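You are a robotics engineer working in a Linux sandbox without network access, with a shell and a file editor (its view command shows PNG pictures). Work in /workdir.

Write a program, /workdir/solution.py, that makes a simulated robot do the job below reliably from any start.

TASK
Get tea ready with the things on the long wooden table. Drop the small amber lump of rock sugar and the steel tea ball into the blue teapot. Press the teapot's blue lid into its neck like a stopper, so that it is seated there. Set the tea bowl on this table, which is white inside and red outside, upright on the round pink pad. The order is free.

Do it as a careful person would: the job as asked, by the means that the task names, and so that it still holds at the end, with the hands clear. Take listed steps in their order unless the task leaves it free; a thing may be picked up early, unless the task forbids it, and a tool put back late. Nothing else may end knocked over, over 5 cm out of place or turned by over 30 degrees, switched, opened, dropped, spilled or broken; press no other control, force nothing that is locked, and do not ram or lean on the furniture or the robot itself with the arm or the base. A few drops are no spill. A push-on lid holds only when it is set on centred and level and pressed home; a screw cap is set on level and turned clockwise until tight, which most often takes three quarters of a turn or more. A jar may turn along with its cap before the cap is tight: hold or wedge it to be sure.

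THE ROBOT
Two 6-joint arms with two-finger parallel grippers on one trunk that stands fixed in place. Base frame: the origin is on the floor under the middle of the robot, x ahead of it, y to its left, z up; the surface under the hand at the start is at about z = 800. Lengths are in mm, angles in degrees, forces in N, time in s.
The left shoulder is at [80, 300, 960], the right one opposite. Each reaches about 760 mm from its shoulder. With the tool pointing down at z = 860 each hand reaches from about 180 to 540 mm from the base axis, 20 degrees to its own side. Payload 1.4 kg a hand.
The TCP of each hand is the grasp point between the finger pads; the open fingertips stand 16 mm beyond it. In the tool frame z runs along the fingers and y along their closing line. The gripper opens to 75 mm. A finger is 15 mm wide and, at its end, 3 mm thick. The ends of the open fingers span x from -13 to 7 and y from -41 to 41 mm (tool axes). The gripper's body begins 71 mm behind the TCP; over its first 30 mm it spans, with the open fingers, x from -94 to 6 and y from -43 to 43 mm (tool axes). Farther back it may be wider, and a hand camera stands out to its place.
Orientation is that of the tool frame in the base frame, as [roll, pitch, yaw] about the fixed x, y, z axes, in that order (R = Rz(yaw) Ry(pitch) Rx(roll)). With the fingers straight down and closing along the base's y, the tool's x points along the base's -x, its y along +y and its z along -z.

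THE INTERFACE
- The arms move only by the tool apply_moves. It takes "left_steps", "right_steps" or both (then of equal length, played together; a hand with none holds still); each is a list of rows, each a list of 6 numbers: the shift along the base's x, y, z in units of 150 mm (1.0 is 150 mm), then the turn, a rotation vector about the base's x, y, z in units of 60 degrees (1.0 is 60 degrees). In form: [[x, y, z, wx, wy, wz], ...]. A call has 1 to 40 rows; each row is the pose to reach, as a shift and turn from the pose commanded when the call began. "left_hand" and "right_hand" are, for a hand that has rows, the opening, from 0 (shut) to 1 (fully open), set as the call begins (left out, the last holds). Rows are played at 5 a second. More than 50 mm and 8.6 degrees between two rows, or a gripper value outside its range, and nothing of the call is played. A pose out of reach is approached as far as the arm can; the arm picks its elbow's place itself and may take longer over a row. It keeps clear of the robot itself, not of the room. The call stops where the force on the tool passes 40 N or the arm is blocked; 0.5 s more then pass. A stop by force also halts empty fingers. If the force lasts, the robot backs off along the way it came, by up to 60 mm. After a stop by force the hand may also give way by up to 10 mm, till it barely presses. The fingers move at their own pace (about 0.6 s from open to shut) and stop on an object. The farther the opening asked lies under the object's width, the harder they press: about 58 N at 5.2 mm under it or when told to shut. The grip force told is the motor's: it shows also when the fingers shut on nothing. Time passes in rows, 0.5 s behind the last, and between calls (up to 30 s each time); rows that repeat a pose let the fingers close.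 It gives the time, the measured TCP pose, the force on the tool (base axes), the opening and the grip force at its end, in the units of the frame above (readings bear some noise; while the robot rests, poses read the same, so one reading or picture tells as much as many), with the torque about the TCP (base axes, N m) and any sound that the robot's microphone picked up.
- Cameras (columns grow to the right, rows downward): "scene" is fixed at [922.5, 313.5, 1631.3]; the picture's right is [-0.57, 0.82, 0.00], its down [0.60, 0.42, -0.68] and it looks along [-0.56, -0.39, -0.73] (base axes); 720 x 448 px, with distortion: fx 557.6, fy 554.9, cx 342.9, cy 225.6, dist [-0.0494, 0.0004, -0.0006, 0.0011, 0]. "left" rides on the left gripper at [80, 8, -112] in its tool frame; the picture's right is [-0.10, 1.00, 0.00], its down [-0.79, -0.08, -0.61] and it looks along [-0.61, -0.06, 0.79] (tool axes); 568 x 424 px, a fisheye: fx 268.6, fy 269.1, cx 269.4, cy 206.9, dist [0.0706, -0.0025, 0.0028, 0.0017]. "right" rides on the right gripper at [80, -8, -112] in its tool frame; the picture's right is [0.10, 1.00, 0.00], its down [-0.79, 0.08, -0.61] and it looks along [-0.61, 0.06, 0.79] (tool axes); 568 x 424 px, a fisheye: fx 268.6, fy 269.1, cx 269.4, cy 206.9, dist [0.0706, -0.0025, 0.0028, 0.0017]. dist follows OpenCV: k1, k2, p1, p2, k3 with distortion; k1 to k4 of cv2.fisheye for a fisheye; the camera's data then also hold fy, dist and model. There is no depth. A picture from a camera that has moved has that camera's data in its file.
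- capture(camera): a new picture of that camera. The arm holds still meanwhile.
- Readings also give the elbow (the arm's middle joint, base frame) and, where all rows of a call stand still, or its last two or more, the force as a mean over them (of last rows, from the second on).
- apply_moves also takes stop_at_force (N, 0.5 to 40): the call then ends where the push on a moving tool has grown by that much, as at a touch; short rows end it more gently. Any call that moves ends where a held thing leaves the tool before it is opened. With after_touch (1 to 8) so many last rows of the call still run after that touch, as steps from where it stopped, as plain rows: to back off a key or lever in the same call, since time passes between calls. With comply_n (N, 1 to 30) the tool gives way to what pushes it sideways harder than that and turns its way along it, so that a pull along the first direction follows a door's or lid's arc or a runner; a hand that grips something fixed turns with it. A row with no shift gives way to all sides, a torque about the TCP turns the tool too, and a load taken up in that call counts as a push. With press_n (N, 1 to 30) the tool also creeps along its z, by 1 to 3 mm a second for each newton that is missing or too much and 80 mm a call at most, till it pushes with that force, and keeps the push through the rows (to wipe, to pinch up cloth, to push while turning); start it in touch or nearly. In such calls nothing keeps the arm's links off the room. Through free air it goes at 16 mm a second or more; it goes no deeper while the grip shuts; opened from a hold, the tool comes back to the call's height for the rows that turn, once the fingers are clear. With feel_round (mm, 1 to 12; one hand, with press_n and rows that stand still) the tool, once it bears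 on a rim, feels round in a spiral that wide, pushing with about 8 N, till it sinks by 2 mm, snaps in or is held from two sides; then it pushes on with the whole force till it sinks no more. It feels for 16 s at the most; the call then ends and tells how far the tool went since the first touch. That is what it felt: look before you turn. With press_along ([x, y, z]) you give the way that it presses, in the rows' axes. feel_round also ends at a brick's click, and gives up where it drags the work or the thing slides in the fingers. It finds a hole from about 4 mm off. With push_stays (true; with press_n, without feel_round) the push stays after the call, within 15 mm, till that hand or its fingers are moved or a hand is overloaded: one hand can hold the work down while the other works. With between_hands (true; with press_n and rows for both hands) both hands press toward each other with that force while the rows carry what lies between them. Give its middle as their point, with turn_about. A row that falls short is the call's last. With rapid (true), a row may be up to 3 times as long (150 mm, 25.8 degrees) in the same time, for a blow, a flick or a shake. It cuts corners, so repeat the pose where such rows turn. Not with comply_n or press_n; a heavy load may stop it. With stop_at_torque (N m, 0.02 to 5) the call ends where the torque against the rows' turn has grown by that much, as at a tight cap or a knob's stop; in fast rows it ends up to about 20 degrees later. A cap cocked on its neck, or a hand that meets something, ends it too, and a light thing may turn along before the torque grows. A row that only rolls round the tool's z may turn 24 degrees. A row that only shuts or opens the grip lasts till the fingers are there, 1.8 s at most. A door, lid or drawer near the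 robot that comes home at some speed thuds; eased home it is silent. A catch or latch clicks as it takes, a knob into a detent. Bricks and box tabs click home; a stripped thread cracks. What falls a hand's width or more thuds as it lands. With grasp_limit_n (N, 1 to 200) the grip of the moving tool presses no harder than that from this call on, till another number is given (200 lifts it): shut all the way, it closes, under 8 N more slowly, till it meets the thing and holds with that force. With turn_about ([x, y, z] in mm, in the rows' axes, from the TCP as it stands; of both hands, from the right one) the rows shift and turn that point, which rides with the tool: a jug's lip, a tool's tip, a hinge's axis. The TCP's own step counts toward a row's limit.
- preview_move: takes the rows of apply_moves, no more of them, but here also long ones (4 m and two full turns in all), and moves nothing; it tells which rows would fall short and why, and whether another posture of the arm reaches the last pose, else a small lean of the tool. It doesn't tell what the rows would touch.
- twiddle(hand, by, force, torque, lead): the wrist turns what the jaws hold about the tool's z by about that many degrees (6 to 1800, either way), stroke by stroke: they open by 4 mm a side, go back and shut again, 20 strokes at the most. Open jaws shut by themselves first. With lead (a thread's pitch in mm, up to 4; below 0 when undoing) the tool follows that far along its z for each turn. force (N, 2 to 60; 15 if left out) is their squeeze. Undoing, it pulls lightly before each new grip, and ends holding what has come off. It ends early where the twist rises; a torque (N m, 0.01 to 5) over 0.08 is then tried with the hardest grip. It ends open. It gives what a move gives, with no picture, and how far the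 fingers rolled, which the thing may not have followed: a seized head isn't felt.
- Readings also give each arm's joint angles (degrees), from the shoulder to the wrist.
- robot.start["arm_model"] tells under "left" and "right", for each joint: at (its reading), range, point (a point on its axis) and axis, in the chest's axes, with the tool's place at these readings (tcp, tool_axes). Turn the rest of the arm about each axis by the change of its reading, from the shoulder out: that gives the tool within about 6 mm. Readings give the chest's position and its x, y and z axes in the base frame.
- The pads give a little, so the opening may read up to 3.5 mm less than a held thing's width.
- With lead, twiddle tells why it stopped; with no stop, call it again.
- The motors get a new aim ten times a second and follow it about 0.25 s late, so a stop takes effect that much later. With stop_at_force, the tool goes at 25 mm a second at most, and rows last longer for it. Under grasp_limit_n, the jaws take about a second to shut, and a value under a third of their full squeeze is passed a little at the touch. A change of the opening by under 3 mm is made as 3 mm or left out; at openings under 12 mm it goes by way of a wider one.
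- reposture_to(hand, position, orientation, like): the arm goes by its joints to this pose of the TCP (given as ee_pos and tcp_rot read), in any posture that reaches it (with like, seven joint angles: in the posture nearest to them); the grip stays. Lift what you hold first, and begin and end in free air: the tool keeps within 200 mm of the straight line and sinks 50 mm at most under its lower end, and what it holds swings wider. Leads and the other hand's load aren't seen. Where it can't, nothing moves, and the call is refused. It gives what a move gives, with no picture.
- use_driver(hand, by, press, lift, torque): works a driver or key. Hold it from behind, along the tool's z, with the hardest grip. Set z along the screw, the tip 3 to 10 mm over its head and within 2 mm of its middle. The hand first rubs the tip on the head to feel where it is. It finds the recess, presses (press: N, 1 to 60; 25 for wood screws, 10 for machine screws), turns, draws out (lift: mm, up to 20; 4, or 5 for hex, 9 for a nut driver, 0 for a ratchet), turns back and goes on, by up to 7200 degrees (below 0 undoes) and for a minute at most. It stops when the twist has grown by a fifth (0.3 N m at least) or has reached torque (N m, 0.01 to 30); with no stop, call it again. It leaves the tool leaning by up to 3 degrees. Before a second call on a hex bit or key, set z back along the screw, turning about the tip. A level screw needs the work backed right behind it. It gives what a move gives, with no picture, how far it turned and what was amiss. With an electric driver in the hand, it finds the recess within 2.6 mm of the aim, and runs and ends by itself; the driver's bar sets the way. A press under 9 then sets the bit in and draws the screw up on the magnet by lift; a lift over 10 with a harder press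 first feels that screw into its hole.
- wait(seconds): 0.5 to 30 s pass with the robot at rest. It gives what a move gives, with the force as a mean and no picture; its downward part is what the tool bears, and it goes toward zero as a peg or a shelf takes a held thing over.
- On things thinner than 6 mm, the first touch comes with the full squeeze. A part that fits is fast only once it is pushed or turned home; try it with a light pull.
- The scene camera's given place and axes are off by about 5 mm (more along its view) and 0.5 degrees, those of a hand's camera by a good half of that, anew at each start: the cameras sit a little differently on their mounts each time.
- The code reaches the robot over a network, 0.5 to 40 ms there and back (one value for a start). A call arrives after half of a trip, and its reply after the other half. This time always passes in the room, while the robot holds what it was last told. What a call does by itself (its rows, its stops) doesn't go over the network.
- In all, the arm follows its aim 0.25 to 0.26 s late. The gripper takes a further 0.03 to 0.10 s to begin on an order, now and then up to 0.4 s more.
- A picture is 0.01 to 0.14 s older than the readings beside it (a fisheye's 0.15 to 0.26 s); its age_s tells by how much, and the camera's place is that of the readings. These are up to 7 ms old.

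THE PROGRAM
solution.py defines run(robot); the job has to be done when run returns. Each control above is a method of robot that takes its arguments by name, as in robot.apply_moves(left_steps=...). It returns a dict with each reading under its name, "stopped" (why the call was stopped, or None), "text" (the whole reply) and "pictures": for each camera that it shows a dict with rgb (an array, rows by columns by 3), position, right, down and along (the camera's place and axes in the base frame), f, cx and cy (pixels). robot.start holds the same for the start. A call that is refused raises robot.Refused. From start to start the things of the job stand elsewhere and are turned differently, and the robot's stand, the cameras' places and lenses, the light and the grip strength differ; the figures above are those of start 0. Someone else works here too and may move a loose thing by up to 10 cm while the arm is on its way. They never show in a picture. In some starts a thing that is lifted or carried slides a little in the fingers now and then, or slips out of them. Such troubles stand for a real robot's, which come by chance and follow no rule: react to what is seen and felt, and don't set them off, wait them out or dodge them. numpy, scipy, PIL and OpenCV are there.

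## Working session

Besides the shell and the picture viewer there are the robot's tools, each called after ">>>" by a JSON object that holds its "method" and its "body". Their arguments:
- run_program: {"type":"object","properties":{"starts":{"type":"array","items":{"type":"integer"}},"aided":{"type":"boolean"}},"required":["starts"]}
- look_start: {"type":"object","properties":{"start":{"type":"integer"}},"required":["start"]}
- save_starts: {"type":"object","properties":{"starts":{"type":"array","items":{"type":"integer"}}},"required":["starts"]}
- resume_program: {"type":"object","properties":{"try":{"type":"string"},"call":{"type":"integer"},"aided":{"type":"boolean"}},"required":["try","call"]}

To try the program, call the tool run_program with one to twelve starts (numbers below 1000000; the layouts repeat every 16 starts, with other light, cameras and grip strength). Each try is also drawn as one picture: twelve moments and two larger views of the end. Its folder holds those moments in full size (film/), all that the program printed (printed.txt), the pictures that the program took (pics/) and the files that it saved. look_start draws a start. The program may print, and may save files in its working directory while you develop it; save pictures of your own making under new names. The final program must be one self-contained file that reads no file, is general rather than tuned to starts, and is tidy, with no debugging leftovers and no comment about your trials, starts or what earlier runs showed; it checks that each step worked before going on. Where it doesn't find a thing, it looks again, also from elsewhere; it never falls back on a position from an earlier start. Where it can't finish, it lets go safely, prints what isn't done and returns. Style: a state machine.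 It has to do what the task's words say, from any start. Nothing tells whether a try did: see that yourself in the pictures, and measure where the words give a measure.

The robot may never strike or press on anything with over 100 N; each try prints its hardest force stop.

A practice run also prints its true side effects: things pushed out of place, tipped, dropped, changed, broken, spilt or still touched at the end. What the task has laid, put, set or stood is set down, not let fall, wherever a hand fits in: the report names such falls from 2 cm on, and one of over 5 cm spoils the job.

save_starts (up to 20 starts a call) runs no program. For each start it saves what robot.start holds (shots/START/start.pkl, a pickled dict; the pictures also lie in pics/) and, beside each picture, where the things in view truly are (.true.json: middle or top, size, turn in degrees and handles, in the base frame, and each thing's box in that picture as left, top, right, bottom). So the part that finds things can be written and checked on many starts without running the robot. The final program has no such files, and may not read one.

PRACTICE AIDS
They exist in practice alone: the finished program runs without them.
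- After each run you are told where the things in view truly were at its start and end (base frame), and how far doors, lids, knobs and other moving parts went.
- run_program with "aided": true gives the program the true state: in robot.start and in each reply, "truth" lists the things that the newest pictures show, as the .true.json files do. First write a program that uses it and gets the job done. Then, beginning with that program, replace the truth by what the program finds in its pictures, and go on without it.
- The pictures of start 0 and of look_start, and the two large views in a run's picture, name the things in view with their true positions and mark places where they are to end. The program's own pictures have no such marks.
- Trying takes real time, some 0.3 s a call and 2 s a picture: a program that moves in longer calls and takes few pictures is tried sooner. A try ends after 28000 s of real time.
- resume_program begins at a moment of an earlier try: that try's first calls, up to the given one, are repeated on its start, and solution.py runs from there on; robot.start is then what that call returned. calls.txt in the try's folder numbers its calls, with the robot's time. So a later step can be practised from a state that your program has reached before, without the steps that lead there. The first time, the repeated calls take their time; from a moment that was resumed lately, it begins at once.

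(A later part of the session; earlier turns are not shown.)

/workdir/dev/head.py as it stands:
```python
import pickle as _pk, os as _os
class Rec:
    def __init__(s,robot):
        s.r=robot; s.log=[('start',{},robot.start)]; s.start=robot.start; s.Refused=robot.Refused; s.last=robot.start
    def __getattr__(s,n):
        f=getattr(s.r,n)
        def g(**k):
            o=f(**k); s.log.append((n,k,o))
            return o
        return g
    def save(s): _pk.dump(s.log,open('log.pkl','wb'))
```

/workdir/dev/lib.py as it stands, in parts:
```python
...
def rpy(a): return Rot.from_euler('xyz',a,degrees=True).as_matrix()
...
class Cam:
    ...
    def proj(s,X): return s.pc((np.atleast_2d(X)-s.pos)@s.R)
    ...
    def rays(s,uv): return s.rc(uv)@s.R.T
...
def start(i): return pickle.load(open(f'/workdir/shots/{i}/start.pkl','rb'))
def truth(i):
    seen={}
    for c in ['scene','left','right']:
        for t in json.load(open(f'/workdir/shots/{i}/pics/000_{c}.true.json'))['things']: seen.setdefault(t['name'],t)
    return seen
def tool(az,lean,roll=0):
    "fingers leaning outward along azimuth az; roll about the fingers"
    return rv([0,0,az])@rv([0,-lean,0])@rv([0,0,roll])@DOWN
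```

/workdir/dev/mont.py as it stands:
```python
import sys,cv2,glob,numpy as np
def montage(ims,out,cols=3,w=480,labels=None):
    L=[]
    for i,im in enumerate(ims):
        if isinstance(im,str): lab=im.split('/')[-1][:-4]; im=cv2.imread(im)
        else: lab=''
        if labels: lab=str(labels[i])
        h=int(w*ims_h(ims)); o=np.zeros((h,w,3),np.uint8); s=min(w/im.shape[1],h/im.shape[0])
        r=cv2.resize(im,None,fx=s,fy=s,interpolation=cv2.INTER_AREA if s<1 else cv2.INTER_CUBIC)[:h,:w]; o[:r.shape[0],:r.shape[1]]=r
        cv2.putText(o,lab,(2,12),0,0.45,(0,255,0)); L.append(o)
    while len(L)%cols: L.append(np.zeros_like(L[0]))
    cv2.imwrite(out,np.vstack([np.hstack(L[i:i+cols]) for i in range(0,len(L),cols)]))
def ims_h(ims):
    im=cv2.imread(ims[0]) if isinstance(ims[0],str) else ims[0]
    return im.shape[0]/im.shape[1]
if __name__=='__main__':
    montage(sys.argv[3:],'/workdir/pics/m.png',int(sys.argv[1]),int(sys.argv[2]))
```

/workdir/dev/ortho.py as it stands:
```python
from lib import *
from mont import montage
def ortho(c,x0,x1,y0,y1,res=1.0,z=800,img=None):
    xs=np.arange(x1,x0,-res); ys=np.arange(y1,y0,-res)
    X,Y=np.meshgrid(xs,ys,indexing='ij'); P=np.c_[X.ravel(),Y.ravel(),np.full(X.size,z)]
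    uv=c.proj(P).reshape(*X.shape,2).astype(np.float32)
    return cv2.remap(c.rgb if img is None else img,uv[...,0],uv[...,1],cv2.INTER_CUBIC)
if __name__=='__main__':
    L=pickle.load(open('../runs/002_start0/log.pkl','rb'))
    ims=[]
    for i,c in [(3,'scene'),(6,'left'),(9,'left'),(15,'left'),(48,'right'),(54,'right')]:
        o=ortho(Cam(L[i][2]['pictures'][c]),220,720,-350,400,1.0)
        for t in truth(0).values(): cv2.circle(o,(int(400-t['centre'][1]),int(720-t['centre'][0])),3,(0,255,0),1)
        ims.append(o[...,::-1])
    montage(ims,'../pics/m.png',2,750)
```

View /workdir/pics/m.png

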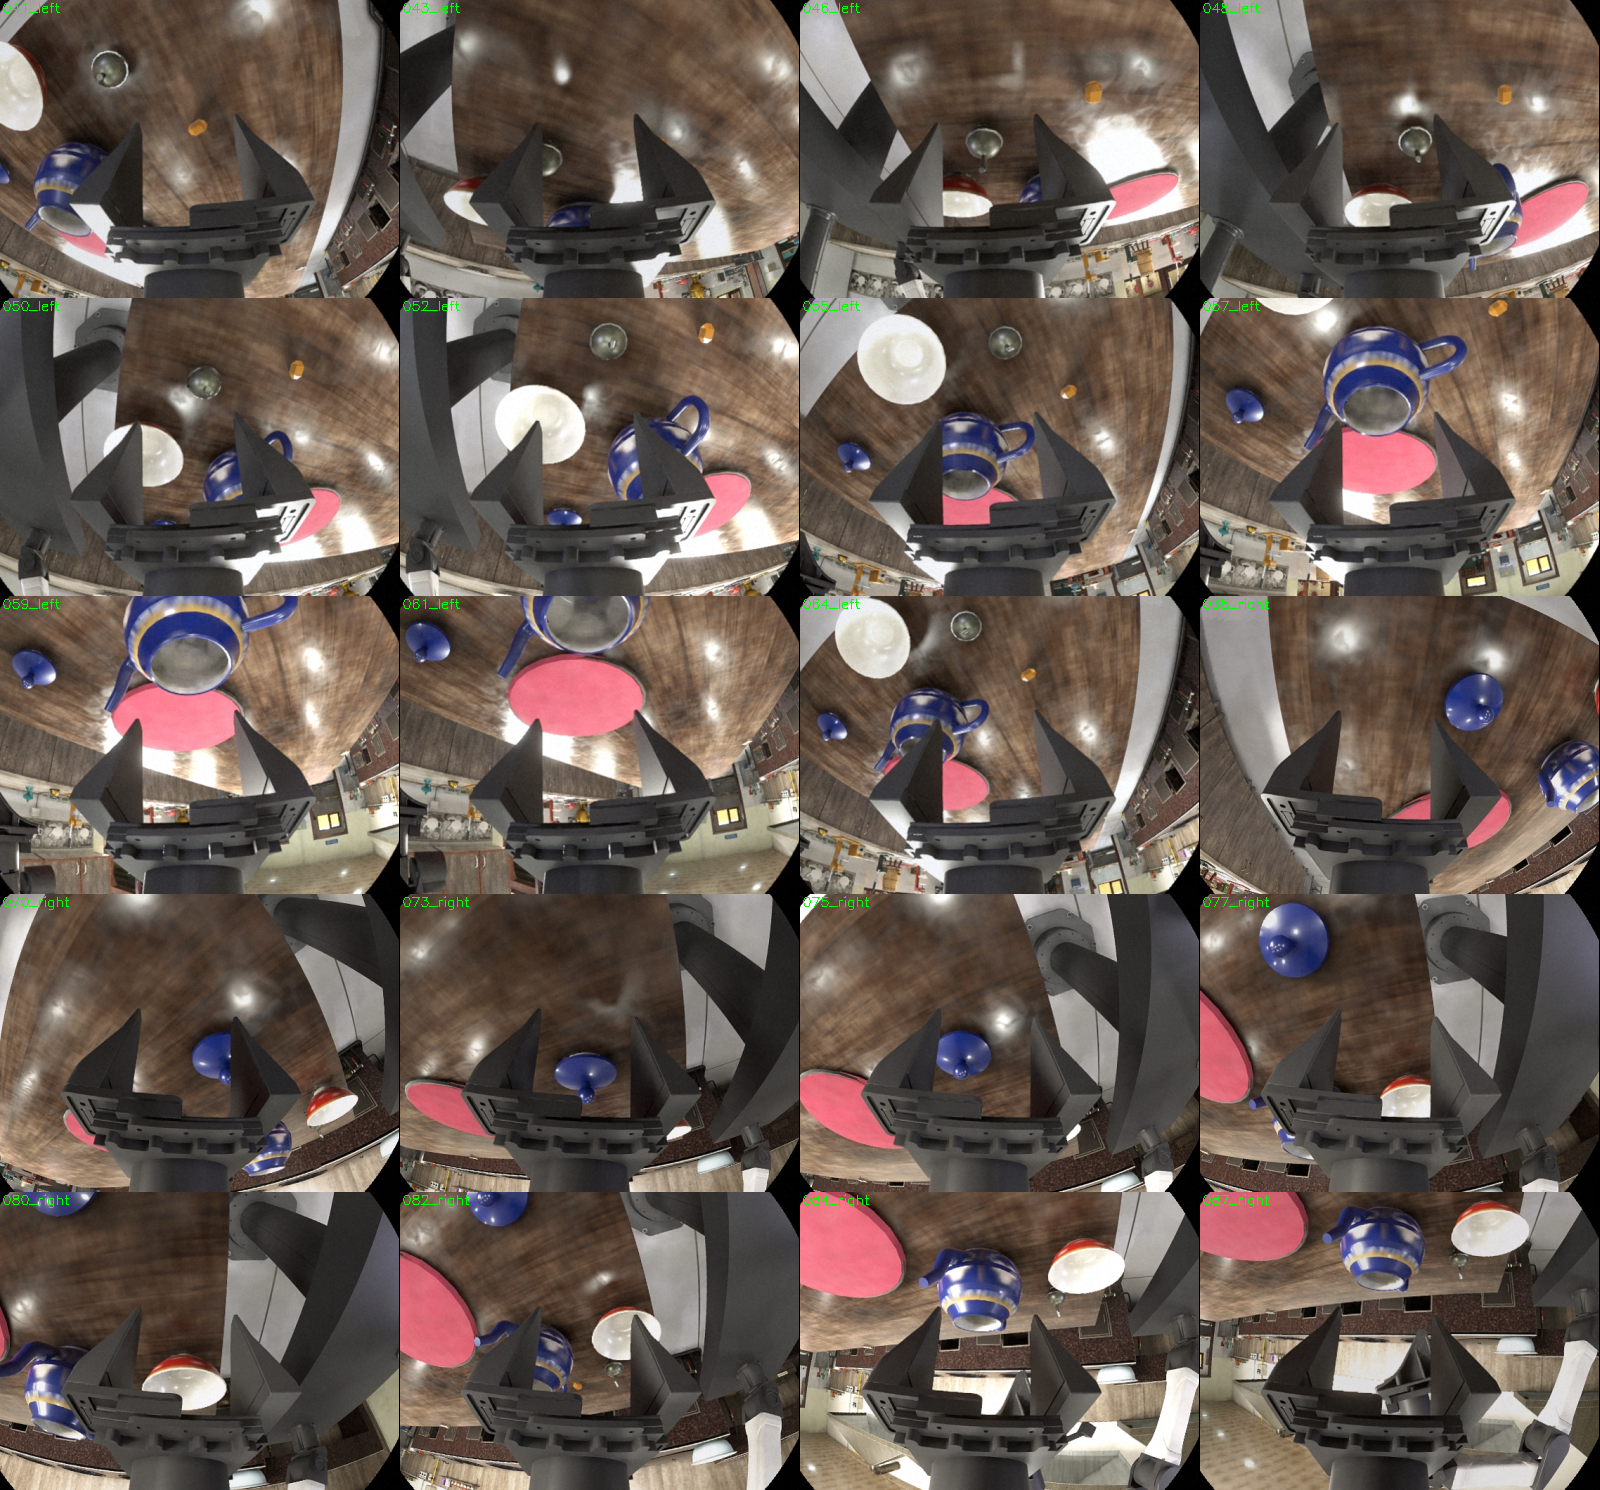

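```bash
cd /workdir/dev; cat > prof.py <<'E'
from lib import *
from mont import montage
sc,items=pickle.load(open('../runs/003_start0/ba.pkl','rb')); C={i:c for i,s,c0,c,rd in items}
def tri(obs):
    A=np.zeros((3,3)); b=np.zeros(3)
    for c,uv in obs:
        v=c.rays(uv)[0]; M=np.eye(3)-np.outer(v,v); A+=M; b+=M@c.pos
    return np.linalg.solve(A,b)
def side(c,ctr,hw,z0,z1,S=500):
    d=np.array(ctr)-c.pos[:2]; d/=np.linalg.norm(d); u=np.array([d[1],-d[0]]); res=2*hw/S
    a,z=np.meshgrid(np.arange(-hw,hw,res),np.arange(z1,z0,-res))
    P=np.c_[ctr[0]+a.ravel()*u[0],ctr[1]+a.ravel()*u[1],800+z.ravel()]
    uv=c.proj(P).reshape(*a.shape,2).astype(np.float32)
    o=cv2.remap((255*(c.rgb/255)**0.7).astype(np.uint8),uv[...,0],uv[...,1],cv2.INTER_CUBIC)[...,::-1].copy()
    for zz in range(0,z1,10):
        for aa in range(-int(hw/10)*10,hw,10): cv2.circle(o,(int((aa+hw)/res),int((z1-zz)/res)),1+(aa==0 or zz==0),(0,255,0),-1)
    return o
if __name__=='__main__':
    obs=[]
    for i in [35,39,41,43,45,47,49,55]:
        c=C[i]; im=c.rgb.astype(float); m=((im[...,0]>1.25*im[...,1])&(im[...,1]>1.7*im[...,2])&(im[...,0]>90)).astype(np.uint8)
        n,l,st,ce=cv2.connectedComponentsWithStats(m); g=c.proj([497,245,808])[0]
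        k=[k for k in range(1,n) if st[k,4]>40 and np.linalg.norm(ce[k]-g)<25]; obs.append((c,ce[k[0]]))
    print('sugar',tri(obs))
    off=tri(obs)[:2]-[497,245]
    ims=[side(C[63],np.array([406,-188])+[-3,-4],55,-20,90),side(C[39],np.array([381,189])+off,55,-20,90),side(C[69],np.array([327,73])+off,70,-30,110),
     side(C[73],np.array([492,59])+off,85,-20,150),side(C[73],np.array([327,73])+off,70,-30,110),side(C[49],np.array([406,-188])+[-3,-4],55,-20,90)]
    montage(ims,'../pics/m.png',3,500)
E
python3 prof.py
```

```text
sugar [494.7342945  244.77321149 810.38996496]
```

View /workdir/pics/m.png

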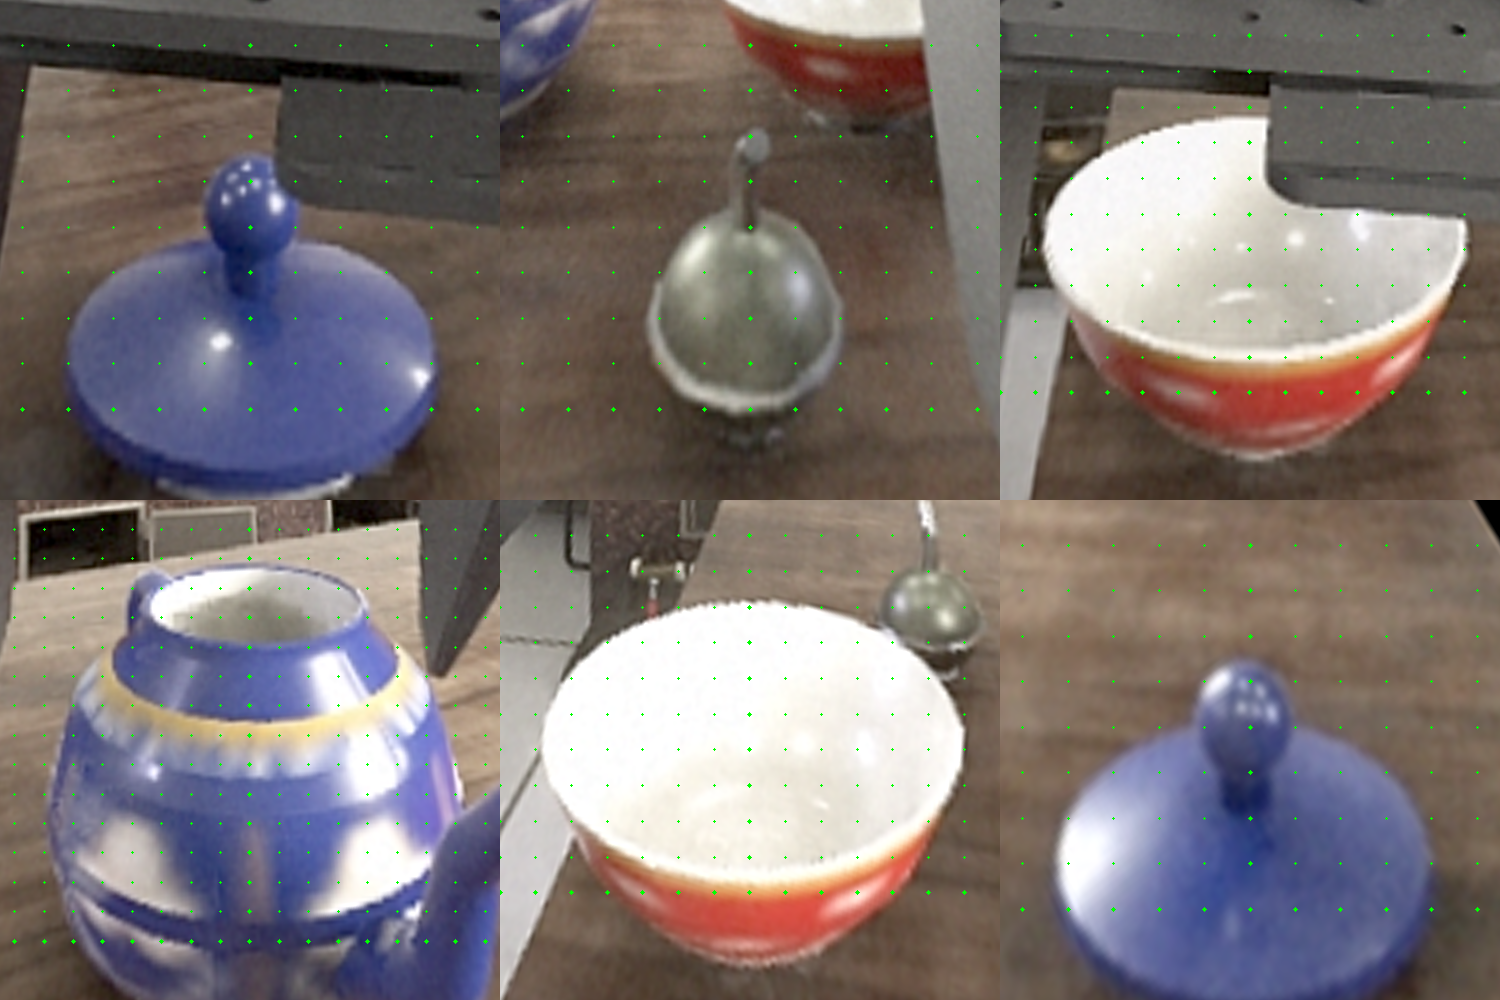

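>>> {"method": "save_starts", "body": {"starts": [16,17,18,19,20,21,22,23,24,25,26,27,28,29,30,31,32,33,34,35]}}

```text
shots/16: start.pkl, pics/000_scene.true.json, pics/000_right.true.json, pics/000_left.true.json
shots/17: start.pkl, pics/000_scene.true.json, pics/000_right.true.json, pics/000_left.true.json
shots/18: start.pkl, pics/000_scene.true.json, pics/000_right.true.json, pics/000_left.true.json
shots/19: start.pkl, pics/000_scene.true.json, pics/000_right.true.json, pics/000_left.true.json
shots/20: start.pkl, pics/000_scene.true.json, pics/000_right.true.json, pics/000_left.true.json
shots/21: start.pkl, pics/000_scene.true.json, pics/000_right.true.json, pics/000_left.true.json
shots/22: start.pkl, pics/000_scene.true.json, pics/000_right.true.json, pics/000_left.true.json
shots/23: start.pkl, pics/000_scene.true.json, pics/000_right.true.json, pics/000_left.true.json
shots/24: start.pkl, pics/000_scene.true.json, pics/000_right.true.json, pics/000_left.true.json
shots/25: start.pkl, pics/000_scene.true.json, pics/000_right.true.json, pics/000_left.true.json
shots/26: start.pkl, pics/000_scene.true.json, pics/000_right.true.json, pics/000_left.true.json
shots/27: start.pkl, pics/000_scene.true.json, pics/000_right.true.json, pics/000_left.true.json
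shots/28: start.pkl, pics/000_scene.true.json, pics/000_right.true.json, pics/000_left.true.json
shots/29: start.pkl, pics/000_scene.true.json, pics/000_right.true.json, pics/000_left.true.json
shots/30: start.pkl, pics/000_scene.true.json, pics/000_right.true.json, pics/000_left.true.json
shots/31: start.pkl, pics/000_scene.true.json, pics/000_right.true.json, pics/000_left.true.json
shots/32: start.pkl, pics/000_scene.true.json, pics/000_right.true.json, pics/000_left.true.json
shots/33: start.pkl, pics/000_scene.true.json, pics/000_right.true.json, pics/000_left.true.json
shots/34: start.pkl, pics/000_scene.true.json, pics/000_right.true.json, pics/000_left.true.json
shots/35: start.pkl, pics/000_scene.true.json, pics/000_right.true.json, pics/000_left.true.json
```

>>> {"method": "save_starts", "body": {"starts": [36,37,38,39,40,41,42,43,44,45,46,47,48,49,50,51,52,53,54,55]}}

```text
shots/36: start.pkl, pics/000_scene.true.json, pics/000_right.true.json, pics/000_left.true.json
shots/37: start.pkl, pics/000_scene.true.json, pics/000_right.true.json, pics/000_left.true.json
shots/38: start.pkl, pics/000_scene.true.json, pics/000_right.true.json, pics/000_left.true.json
shots/39: start.pkl, pics/000_scene.true.json, pics/000_right.true.json, pics/000_left.true.json
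shots/40: start.pkl, pics/000_scene.true.json, pics/000_right.true.json, pics/000_left.true.json
shots/41: start.pkl, pics/000_scene.true.json, pics/000_right.true.json, pics/000_left.true.json
shots/42: start.pkl, pics/000_scene.true.json, pics/000_right.true.json, pics/000_left.true.json
shots/43: start.pkl, pics/000_scene.true.json, pics/000_right.true.json, pics/000_left.true.json
shots/44: start.pkl, pics/000_scene.true.json, pics/000_right.true.json, pics/000_left.true.json
shots/45: start.pkl, pics/000_scene.true.json, pics/000_right.true.json, pics/000_left.true.json
shots/46: start.pkl, pics/000_scene.true.json, pics/000_right.true.json, pics/000_left.true.json
shots/47: start.pkl, pics/000_scene.true.json, pics/000_right.true.json, pics/000_left.true.json
shots/48: start.pkl, pics/000_scene.true.json, pics/000_right.true.json, pics/000_left.true.json
shots/49: start.pkl, pics/000_scene.true.json, pics/000_right.true.json, pics/000_left.true.json
shots/50: start.pkl, pics/000_scene.true.json, pics/000_right.true.json, pics/000_left.true.json
shots/51: start.pkl, pics/000_scene.true.json, pics/000_right.true.json, pics/000_left.true.json
shots/52: start.pkl, pics/000_scene.true.json, pics/000_right.true.json, pics/000_left.true.json
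shots/53: start.pkl, pics/000_scene.true.json, pics/000_right.true.json, pics/000_left.true.json
shots/54: start.pkl, pics/000_scene.true.json, pics/000_right.true.json, pics/000_left.true.json
shots/55: start.pkl, pics/000_scene.true.json, pics/000_right.true.json, pics/000_left.true.json
```

>>> {"method": "save_starts", "body": {"starts": [56,57,58,59,60,61,62,63,64,65,66,67,68,69,70,71,72,73,74,75]}}

```text
shots/56: start.pkl, pics/000_scene.true.json, pics/000_right.true.json, pics/000_left.true.json
shots/57: start.pkl, pics/000_scene.true.json, pics/000_right.true.json, pics/000_left.true.json
shots/58: start.pkl, pics/000_scene.true.json, pics/000_right.true.json, pics/000_left.true.json
shots/59: start.pkl, pics/000_scene.true.json, pics/000_right.true.json, pics/000_left.true.json
shots/60: start.pkl, pics/000_scene.true.json, pics/000_right.true.json, pics/000_left.true.json
shots/61: start.pkl, pics/000_scene.true.json, pics/000_right.true.json, pics/000_left.true.json
shots/62: start.pkl, pics/000_scene.true.json, pics/000_right.true.json, pics/000_left.true.json
shots/63: start.pkl, pics/000_scene.true.json, pics/000_right.true.json, pics/000_left.true.json
shots/64: start.pkl, pics/000_scene.true.json, pics/000_right.true.json, pics/000_left.true.json
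shots/65: start.pkl, pics/000_scene.true.json, pics/000_right.true.json, pics/000_left.true.json
shots/66: start.pkl, pics/000_scene.true.json, pics/000_right.true.json, pics/000_left.true.json
shots/67: start.pkl, pics/000_scene.true.json, pics/000_right.true.json, pics/000_left.true.json
shots/68: start.pkl, pics/000_scene.true.json, pics/000_right.true.json, pics/000_left.true.json
shots/69: start.pkl, pics/000_scene.true.json, pics/000_right.true.json, pics/000_left.true.json
shots/70: start.pkl, pics/000_scene.true.json, pics/000_right.true.json, pics/000_left.true.json
shots/71: start.pkl, pics/000_scene.true.json, pics/000_right.true.json, pics/000_left.true.json
shots/72: start.pkl, pics/000_scene.true.json, pics/000_right.true.json, pics/000_left.true.json
shots/73: start.pkl, pics/000_scene.true.json, pics/000_right.true.json, pics/000_left.true.json
shots/74: start.pkl, pics/000_scene.true.json, pics/000_right.true.json, pics/000_left.true.json
shots/75: start.pkl, pics/000_scene.true.json, pics/000_right.true.json, pics/000_left.true.json
```

```bash
cd /workdir
cd dev; python3 -c "
from lib import *
from mont import montage
for i in range(76):
    d=start(i); p=d['pictures']['scene']; T=truth(i)
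    if i>=16 and T['teapot']['centre']!=truth(i%16)['teapot']['centre']: print('differs',i)
    if i%16 in (0,4): print(i,p['position'],p['f'],p['rgb'].shape,d['left_ee_pos'],d['pictures']['left']['f'],d['pictures']['left']['rgb'].shape,[(rpy(d[s+'_tcp_rot']).T@(d['pictures'][s]['position']-d[s+'_ee_pos'])).round() for s in ['left','right']],(rpy(d['left_tcp_rot']).T@d['pictures']['left']['along']).round(2))
montage([start(i)['pictures']['scene']['rgb'][...,::-1] for i in range(16,46)],'../pics/m.png',5,360,list(range(16,46)))
"
```

```text
0 [ 922.5  313.5 1631.3] 557.6 (448, 720, 3) [397.9, 303.2, 886.1] 268.6 (424, 568, 3) [array([  79.,    7., -112.]), array([  80.,   -8., -112.])] [-0.61 -0.06  0.79]
4 [ 266.6  420.7 1712.2] 598.6 (448, 720, 3) [397.9, 302.9, 886.2] 268.6 (424, 568, 3) [array([  81.,    8., -112.]), array([  80.,   -8., -112.])] [-0.61 -0.06  0.79]
16 [ 941.7 -503.9 1465.1] 482.3 (448, 720, 3) [397.4, 299.3, 885.6] 268.6 (424, 568, 3) [array([  80.,    8., -111.]), array([  80.,   -8., -112.])] [-0.61 -0.06  0.79]
20 [1484.1  305.2 1640.6] 598.6 (448, 720, 3) [397.3, 300.4, 885.8] 268.6 (424, 568, 3) [array([  80.,    8., -112.]), array([  80.,   -7., -112.])] [-0.61 -0.06  0.79]
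32 [1225.1 -409.6 1814.7] 598.6 (448, 720, 3) [397.7, 301.0, 885.5] 268.6 (424, 568, 3) [array([  80.,    7., -111.]), array([  80.,   -8., -112.])] [-0.61 -0.06  0.79]
36 [1101.5  198.9 1595.2] 553.0 (448, 720, 3) [397.1, 300.9, 885.7] 268.6 (424, 568, 3) [array([  80.,    8., -112.]), array([  80.,   -8., -112.])] [-0.61 -0.06  0.79]
48 [ 868.8 -366.6 1641.6] 472.8 (448, 720, 3) [397.8, 297.5, 885.8] 268.6 (424, 568, 3) [array([  80.,    8., -112.]), array([  81.,   -9., -112.])] [-0.61 -0.06  0.79]
52 [ 904.2  491.3 1535.1] 543.8 (448, 720, 3) [397.3, 299.4, 885.7] 268.6 (424, 568, 3) [array([  80.,    8., -112.]), array([  80.,   -7., -112.])] [-0.61 -0.06  0.79]
64 [1117.2  101.6 1991.8] 598.6 (448, 720, 3) [397.8, 297.4, 885.7] 268.6 (424, 568, 3) [array([  80.,    7., -112.]), array([  79.,   -8., -112.])] [-0.61 -0.06  0.79]
68 [  82.4  848.4 2300.9] 598.6 (448, 720, 3) [396.8, 303.3, 884.9] 268.6 (424, 568, 3) [array([  79.,    8., -112.]), array([  80.,   -7., -112.])] [-0.61 -0.06  0.79]
```

View /workdir/pics/m.png

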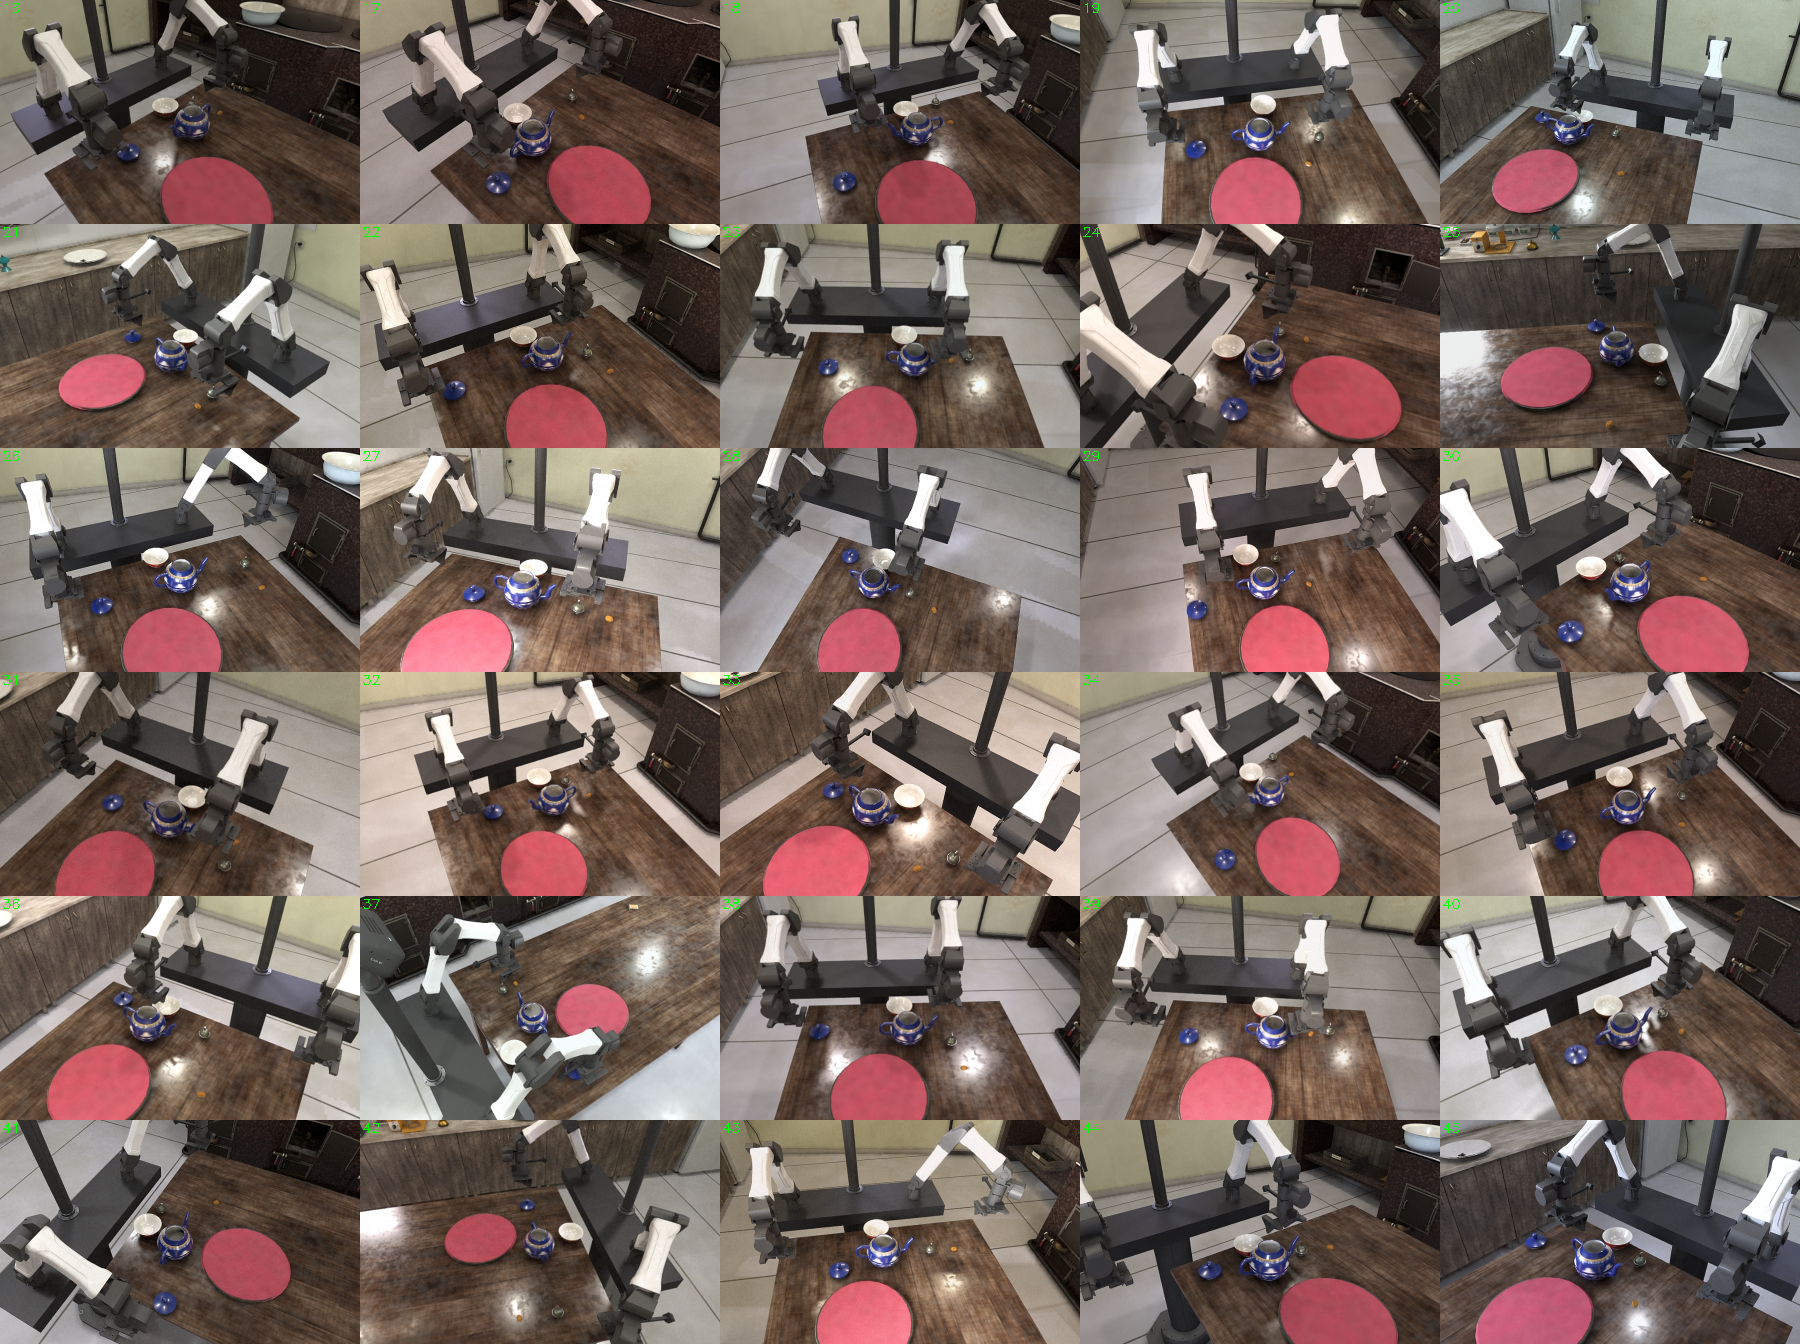

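```bash
cd /workdir/dev; cat > tips.py <<'E'
from lib import *
from mont import montage
ims=[]
for i in range(16,28):
    for s in ['left','right']:
        d=start(i); c=Cam(d['pictures'][s]); R=rpy(d[s+'_tcp_rot']); p=np.array(d[s+'_ee_pos'])
        o=(255*(c.rgb/255)**0.6).astype(np.uint8)[...,::-1].copy()
        o=cv2.resize(o[140:330,80:470],None,fx=2,fy=2,interpolation=cv2.INTER_CUBIC)
        for y in [-37.5,37.5]:
            for x,z in [(0,16),(0,0),(7,16),(7,0),(7,-30)]:
                u=(c.proj(p+R@[x,y,z])[0]-[80,140])*2+0.5; cv2.circle(o,tuple(u.round().astype(int)),2,(0,255,0) if x else (0,0,255),-1)
        ims.append(o)
montage(ims[:8],'../pics/m.png',2,780)
E
python3 tips.py
```

```text
(no output)
```

View /workdir/pics/m.png

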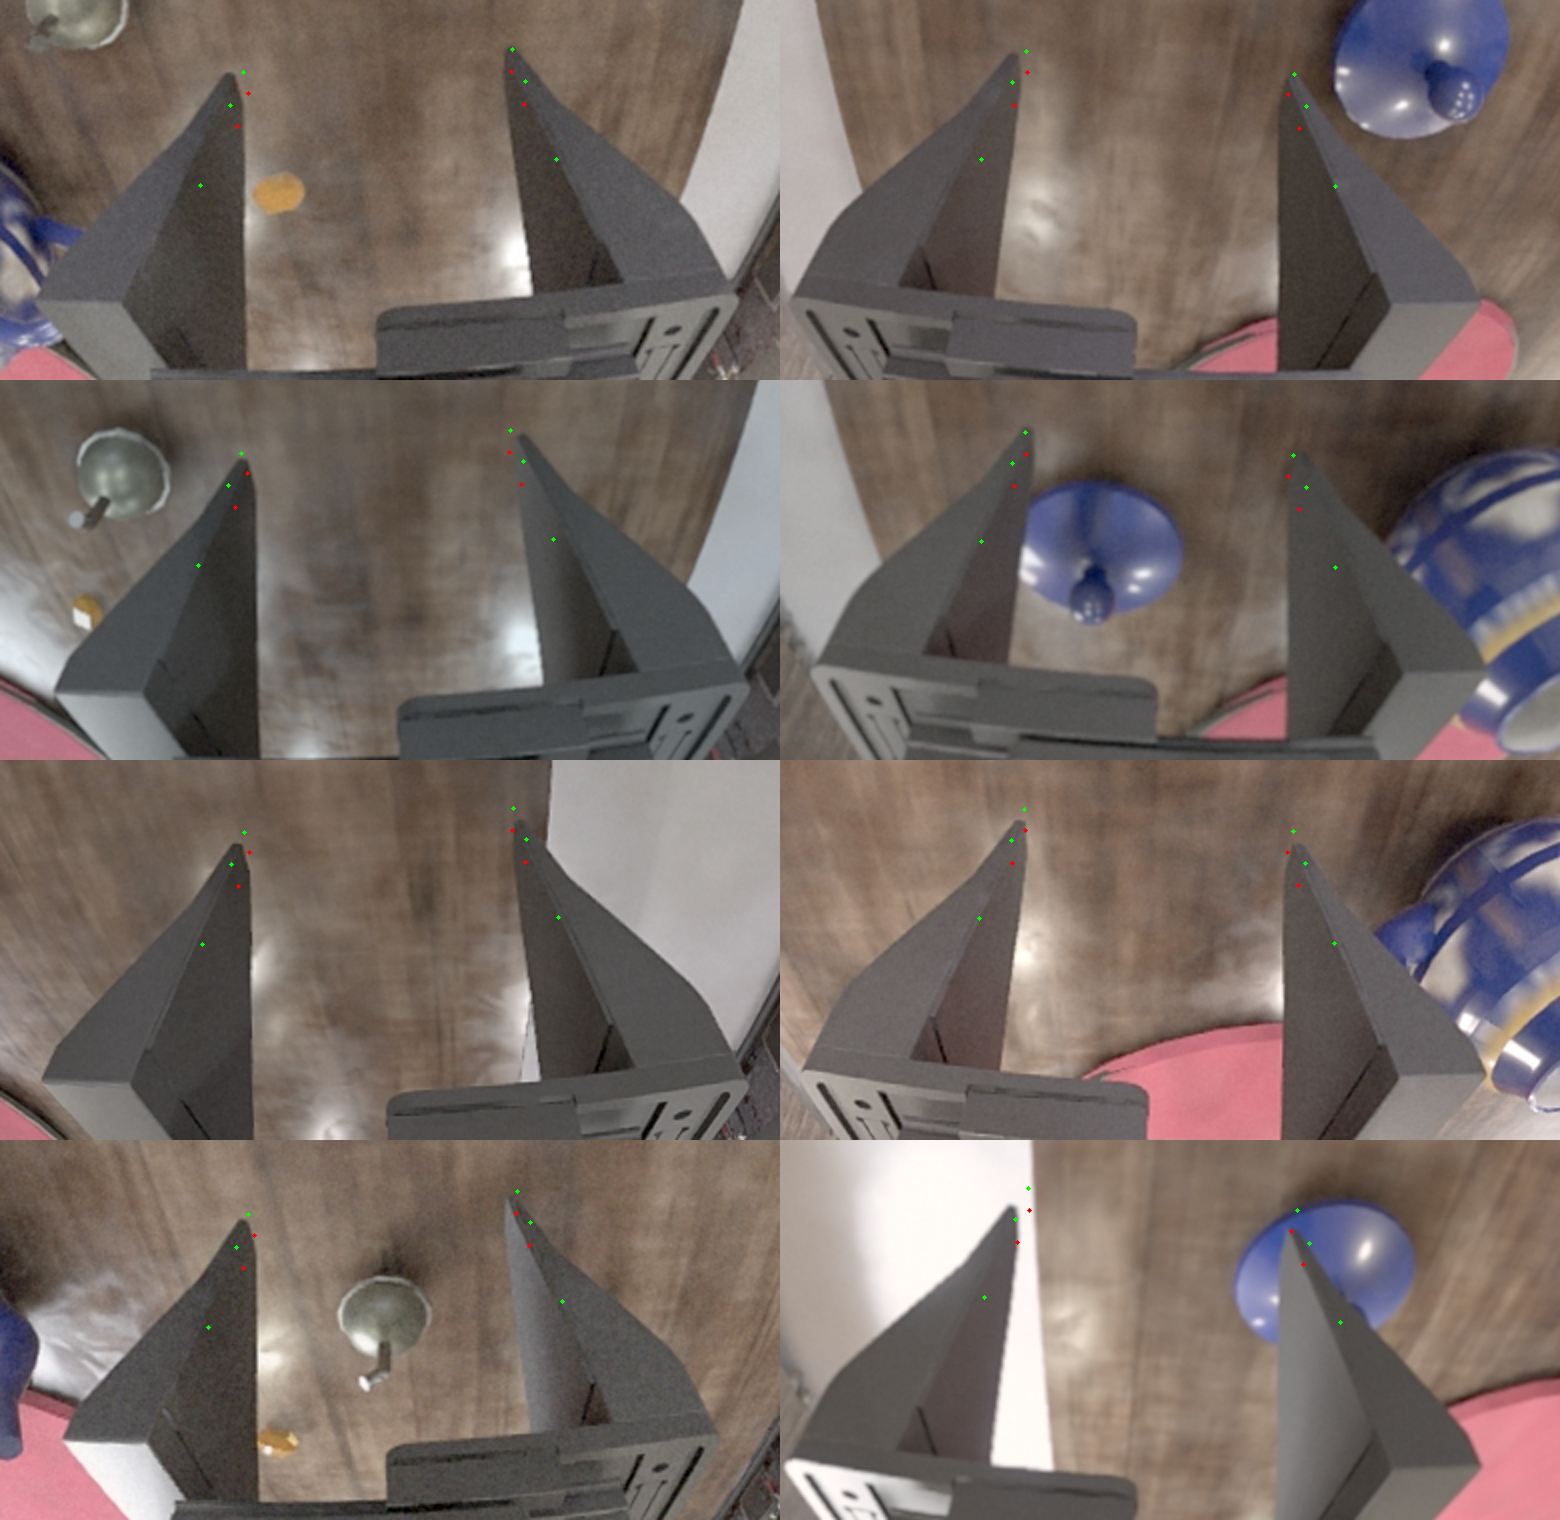

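```bash
cd /workdir/dev; cat > colstat.py <<'E'
from lib import *
import collections
S=collections.defaultdict(list)
for i in range(76):
    d=start(i)
    for cam in ['scene','left','right']:
        im=cv2.GaussianBlur(d['pictures'][cam]['rgb'].astype(np.float32),(0,0),0.8); H,W=im.shape[:2]
        T=json.load(open(f'../shots/{i}/pics/000_{cam}.true.json'))['things']
        c=Cam(d['pictures'][cam]); k='S' if cam=='scene' else 'H'
        for t in T:
            if 'box' not in t: continue
            l,tp,r,b=t['box']; n=t['name'].split()[-1]
            cx,cy=(l+r)/2,(tp+b)/2; h=min(r-l,b-tp)*0.2
            if n=='teapot' or not(10<cx<W-10 and 10<cy<H-10): continue
            if k=='H' and (cy>165 or n=='pad'): continue
            px=im[int(cy-h):int(cy+h)+1,max(0,int(cx-h)):int(cx+h)+1].reshape(-1,3)
            if len(px): S[k,n].append(np.median(px,0))
        py=truth(i)['quilted pot pad']['centre'][1]
        g=np.random.default_rng(0).uniform([400,py-200,800],[700,py+500,800],(600,3)); uv=c.proj(g).astype(int)
        uv=uv[(uv[:,0]>=0)&(uv[:,0]<W)&(uv[:,1]>=0)&(uv[:,1]<(H if k=='S' else 160))]
        if k=='S' and len(uv)>20: S[k,'wood'].append(np.median(im[uv[:,1],uv[:,0]],0))
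        if k=='H':
            S[k,'finger'].append(np.median(im[250:270,160:180].reshape(-1,3),0))
            if cam=='left' and abs(d['left_ee_pos'][1]-300)<9: S[k,'wood'].append(np.median(im[20:160,150:330].reshape(-1,3),0))
for k in sorted(S):
    a=np.array(S[k])+4; f=np.c_[np.log(a[:,0]/a[:,1]),np.log(a[:,2]/a[:,1]),a.max(1)]
    q=np.percentile(f,[3,15,50,85,97],axis=0)
    print(k,len(a),'r/g',q[:,0].round(2),'b/g',q[:,1].round(2),'max',q[:,2].round())
E
python3 colstat.py
python3 -c "
from lib import *
from mont import montage
ims=[]
for i in range(76):
    d=start(i); im=d['pictures']['scene']['rgb'][...,::-1]
    for t in json.load(open(f'../shots/{i}/pics/000_scene.true.json'))['things']:
        if 'ball' in t['name'] and 'box' in t:
            l,tp,r,b=t['box']; ims.append(cv2.getRectSubPix(np.ascontiguousarray(im),(56,56),((l+r)/2,(tp+b)/2)))
montage(ims,'../pics/m.png',13,112,list(range(76)))
"
```

```text
('H', 'ball') 25 r/g [-0.04 -0.02  0.01  0.04  0.07] b/g [-0.21 -0.2  -0.16 -0.11 -0.06] max [ 75.  89. 100. 116. 137.]
('H', 'bowl') 33 r/g [-0.    0.    0.05  0.33  0.8 ] b/g [-0.26 -0.15 -0.08 -0.04 -0.01] max [ 96. 153. 200. 248. 258.]
('H', 'finger') 152 r/g [0.   0.04 0.11 0.2  0.3 ] b/g [-0.18 -0.13 -0.06  0.    0.06] max [29. 34. 42. 54. 61.]
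('H', 'lid') 12 r/g [-0.18 -0.14 -0.07 -0.03 -0.02] b/g [0.37 0.39 0.63 0.7  0.73] max [ 76.  81.  99. 123. 129.]
('H', 'lump') 12 r/g [0.35 0.36 0.4  0.42 0.44] b/g [-0.94 -0.93 -0.89 -0.83 -0.77] max [132. 147. 172. 202. 228.]
('H', 'wood') 64 r/g [0.15 0.21 0.24 0.28 0.31] b/g [-0.26 -0.24 -0.21 -0.17 -0.14] max [ 65.  74.  90. 107. 128.]
('S', 'ball') 76 r/g [-0.05 -0.01  0.02  0.05  0.08] b/g [-0.21 -0.19 -0.15 -0.11 -0.06] max [ 93. 104. 121. 140. 150.]
('S', 'bowl') 76 r/g [-0.02  0.    0.04  0.06  0.09] b/g [-0.11 -0.1  -0.07 -0.04 -0.  ] max [185. 208. 228. 254. 258.]
('S', 'lid') 76 r/g [-0.27 -0.16 -0.09 -0.04 -0.  ] b/g [0.38 0.45 0.57 0.71 0.82] max [ 77.  93. 120. 140. 161.]
('S', 'lump') 76 r/g [0.16 0.35 0.39 0.44 0.47] b/g [-0.93 -0.9  -0.81 -0.73 -0.41] max [137. 149. 175. 211. 250.]
('S', 'pad') 76 r/g [0.61 0.71 0.78 0.83 0.84] b/g [0.08 0.11 0.14 0.16 0.21] max [171. 187. 214. 243. 258.]
('S', 'wood') 76 r/g [0.17 0.2  0.23 0.28 0.31] b/g [-0.22 -0.19 -0.15 -0.08  0.04] max [ 79.  88. 103. 125. 142.]
```

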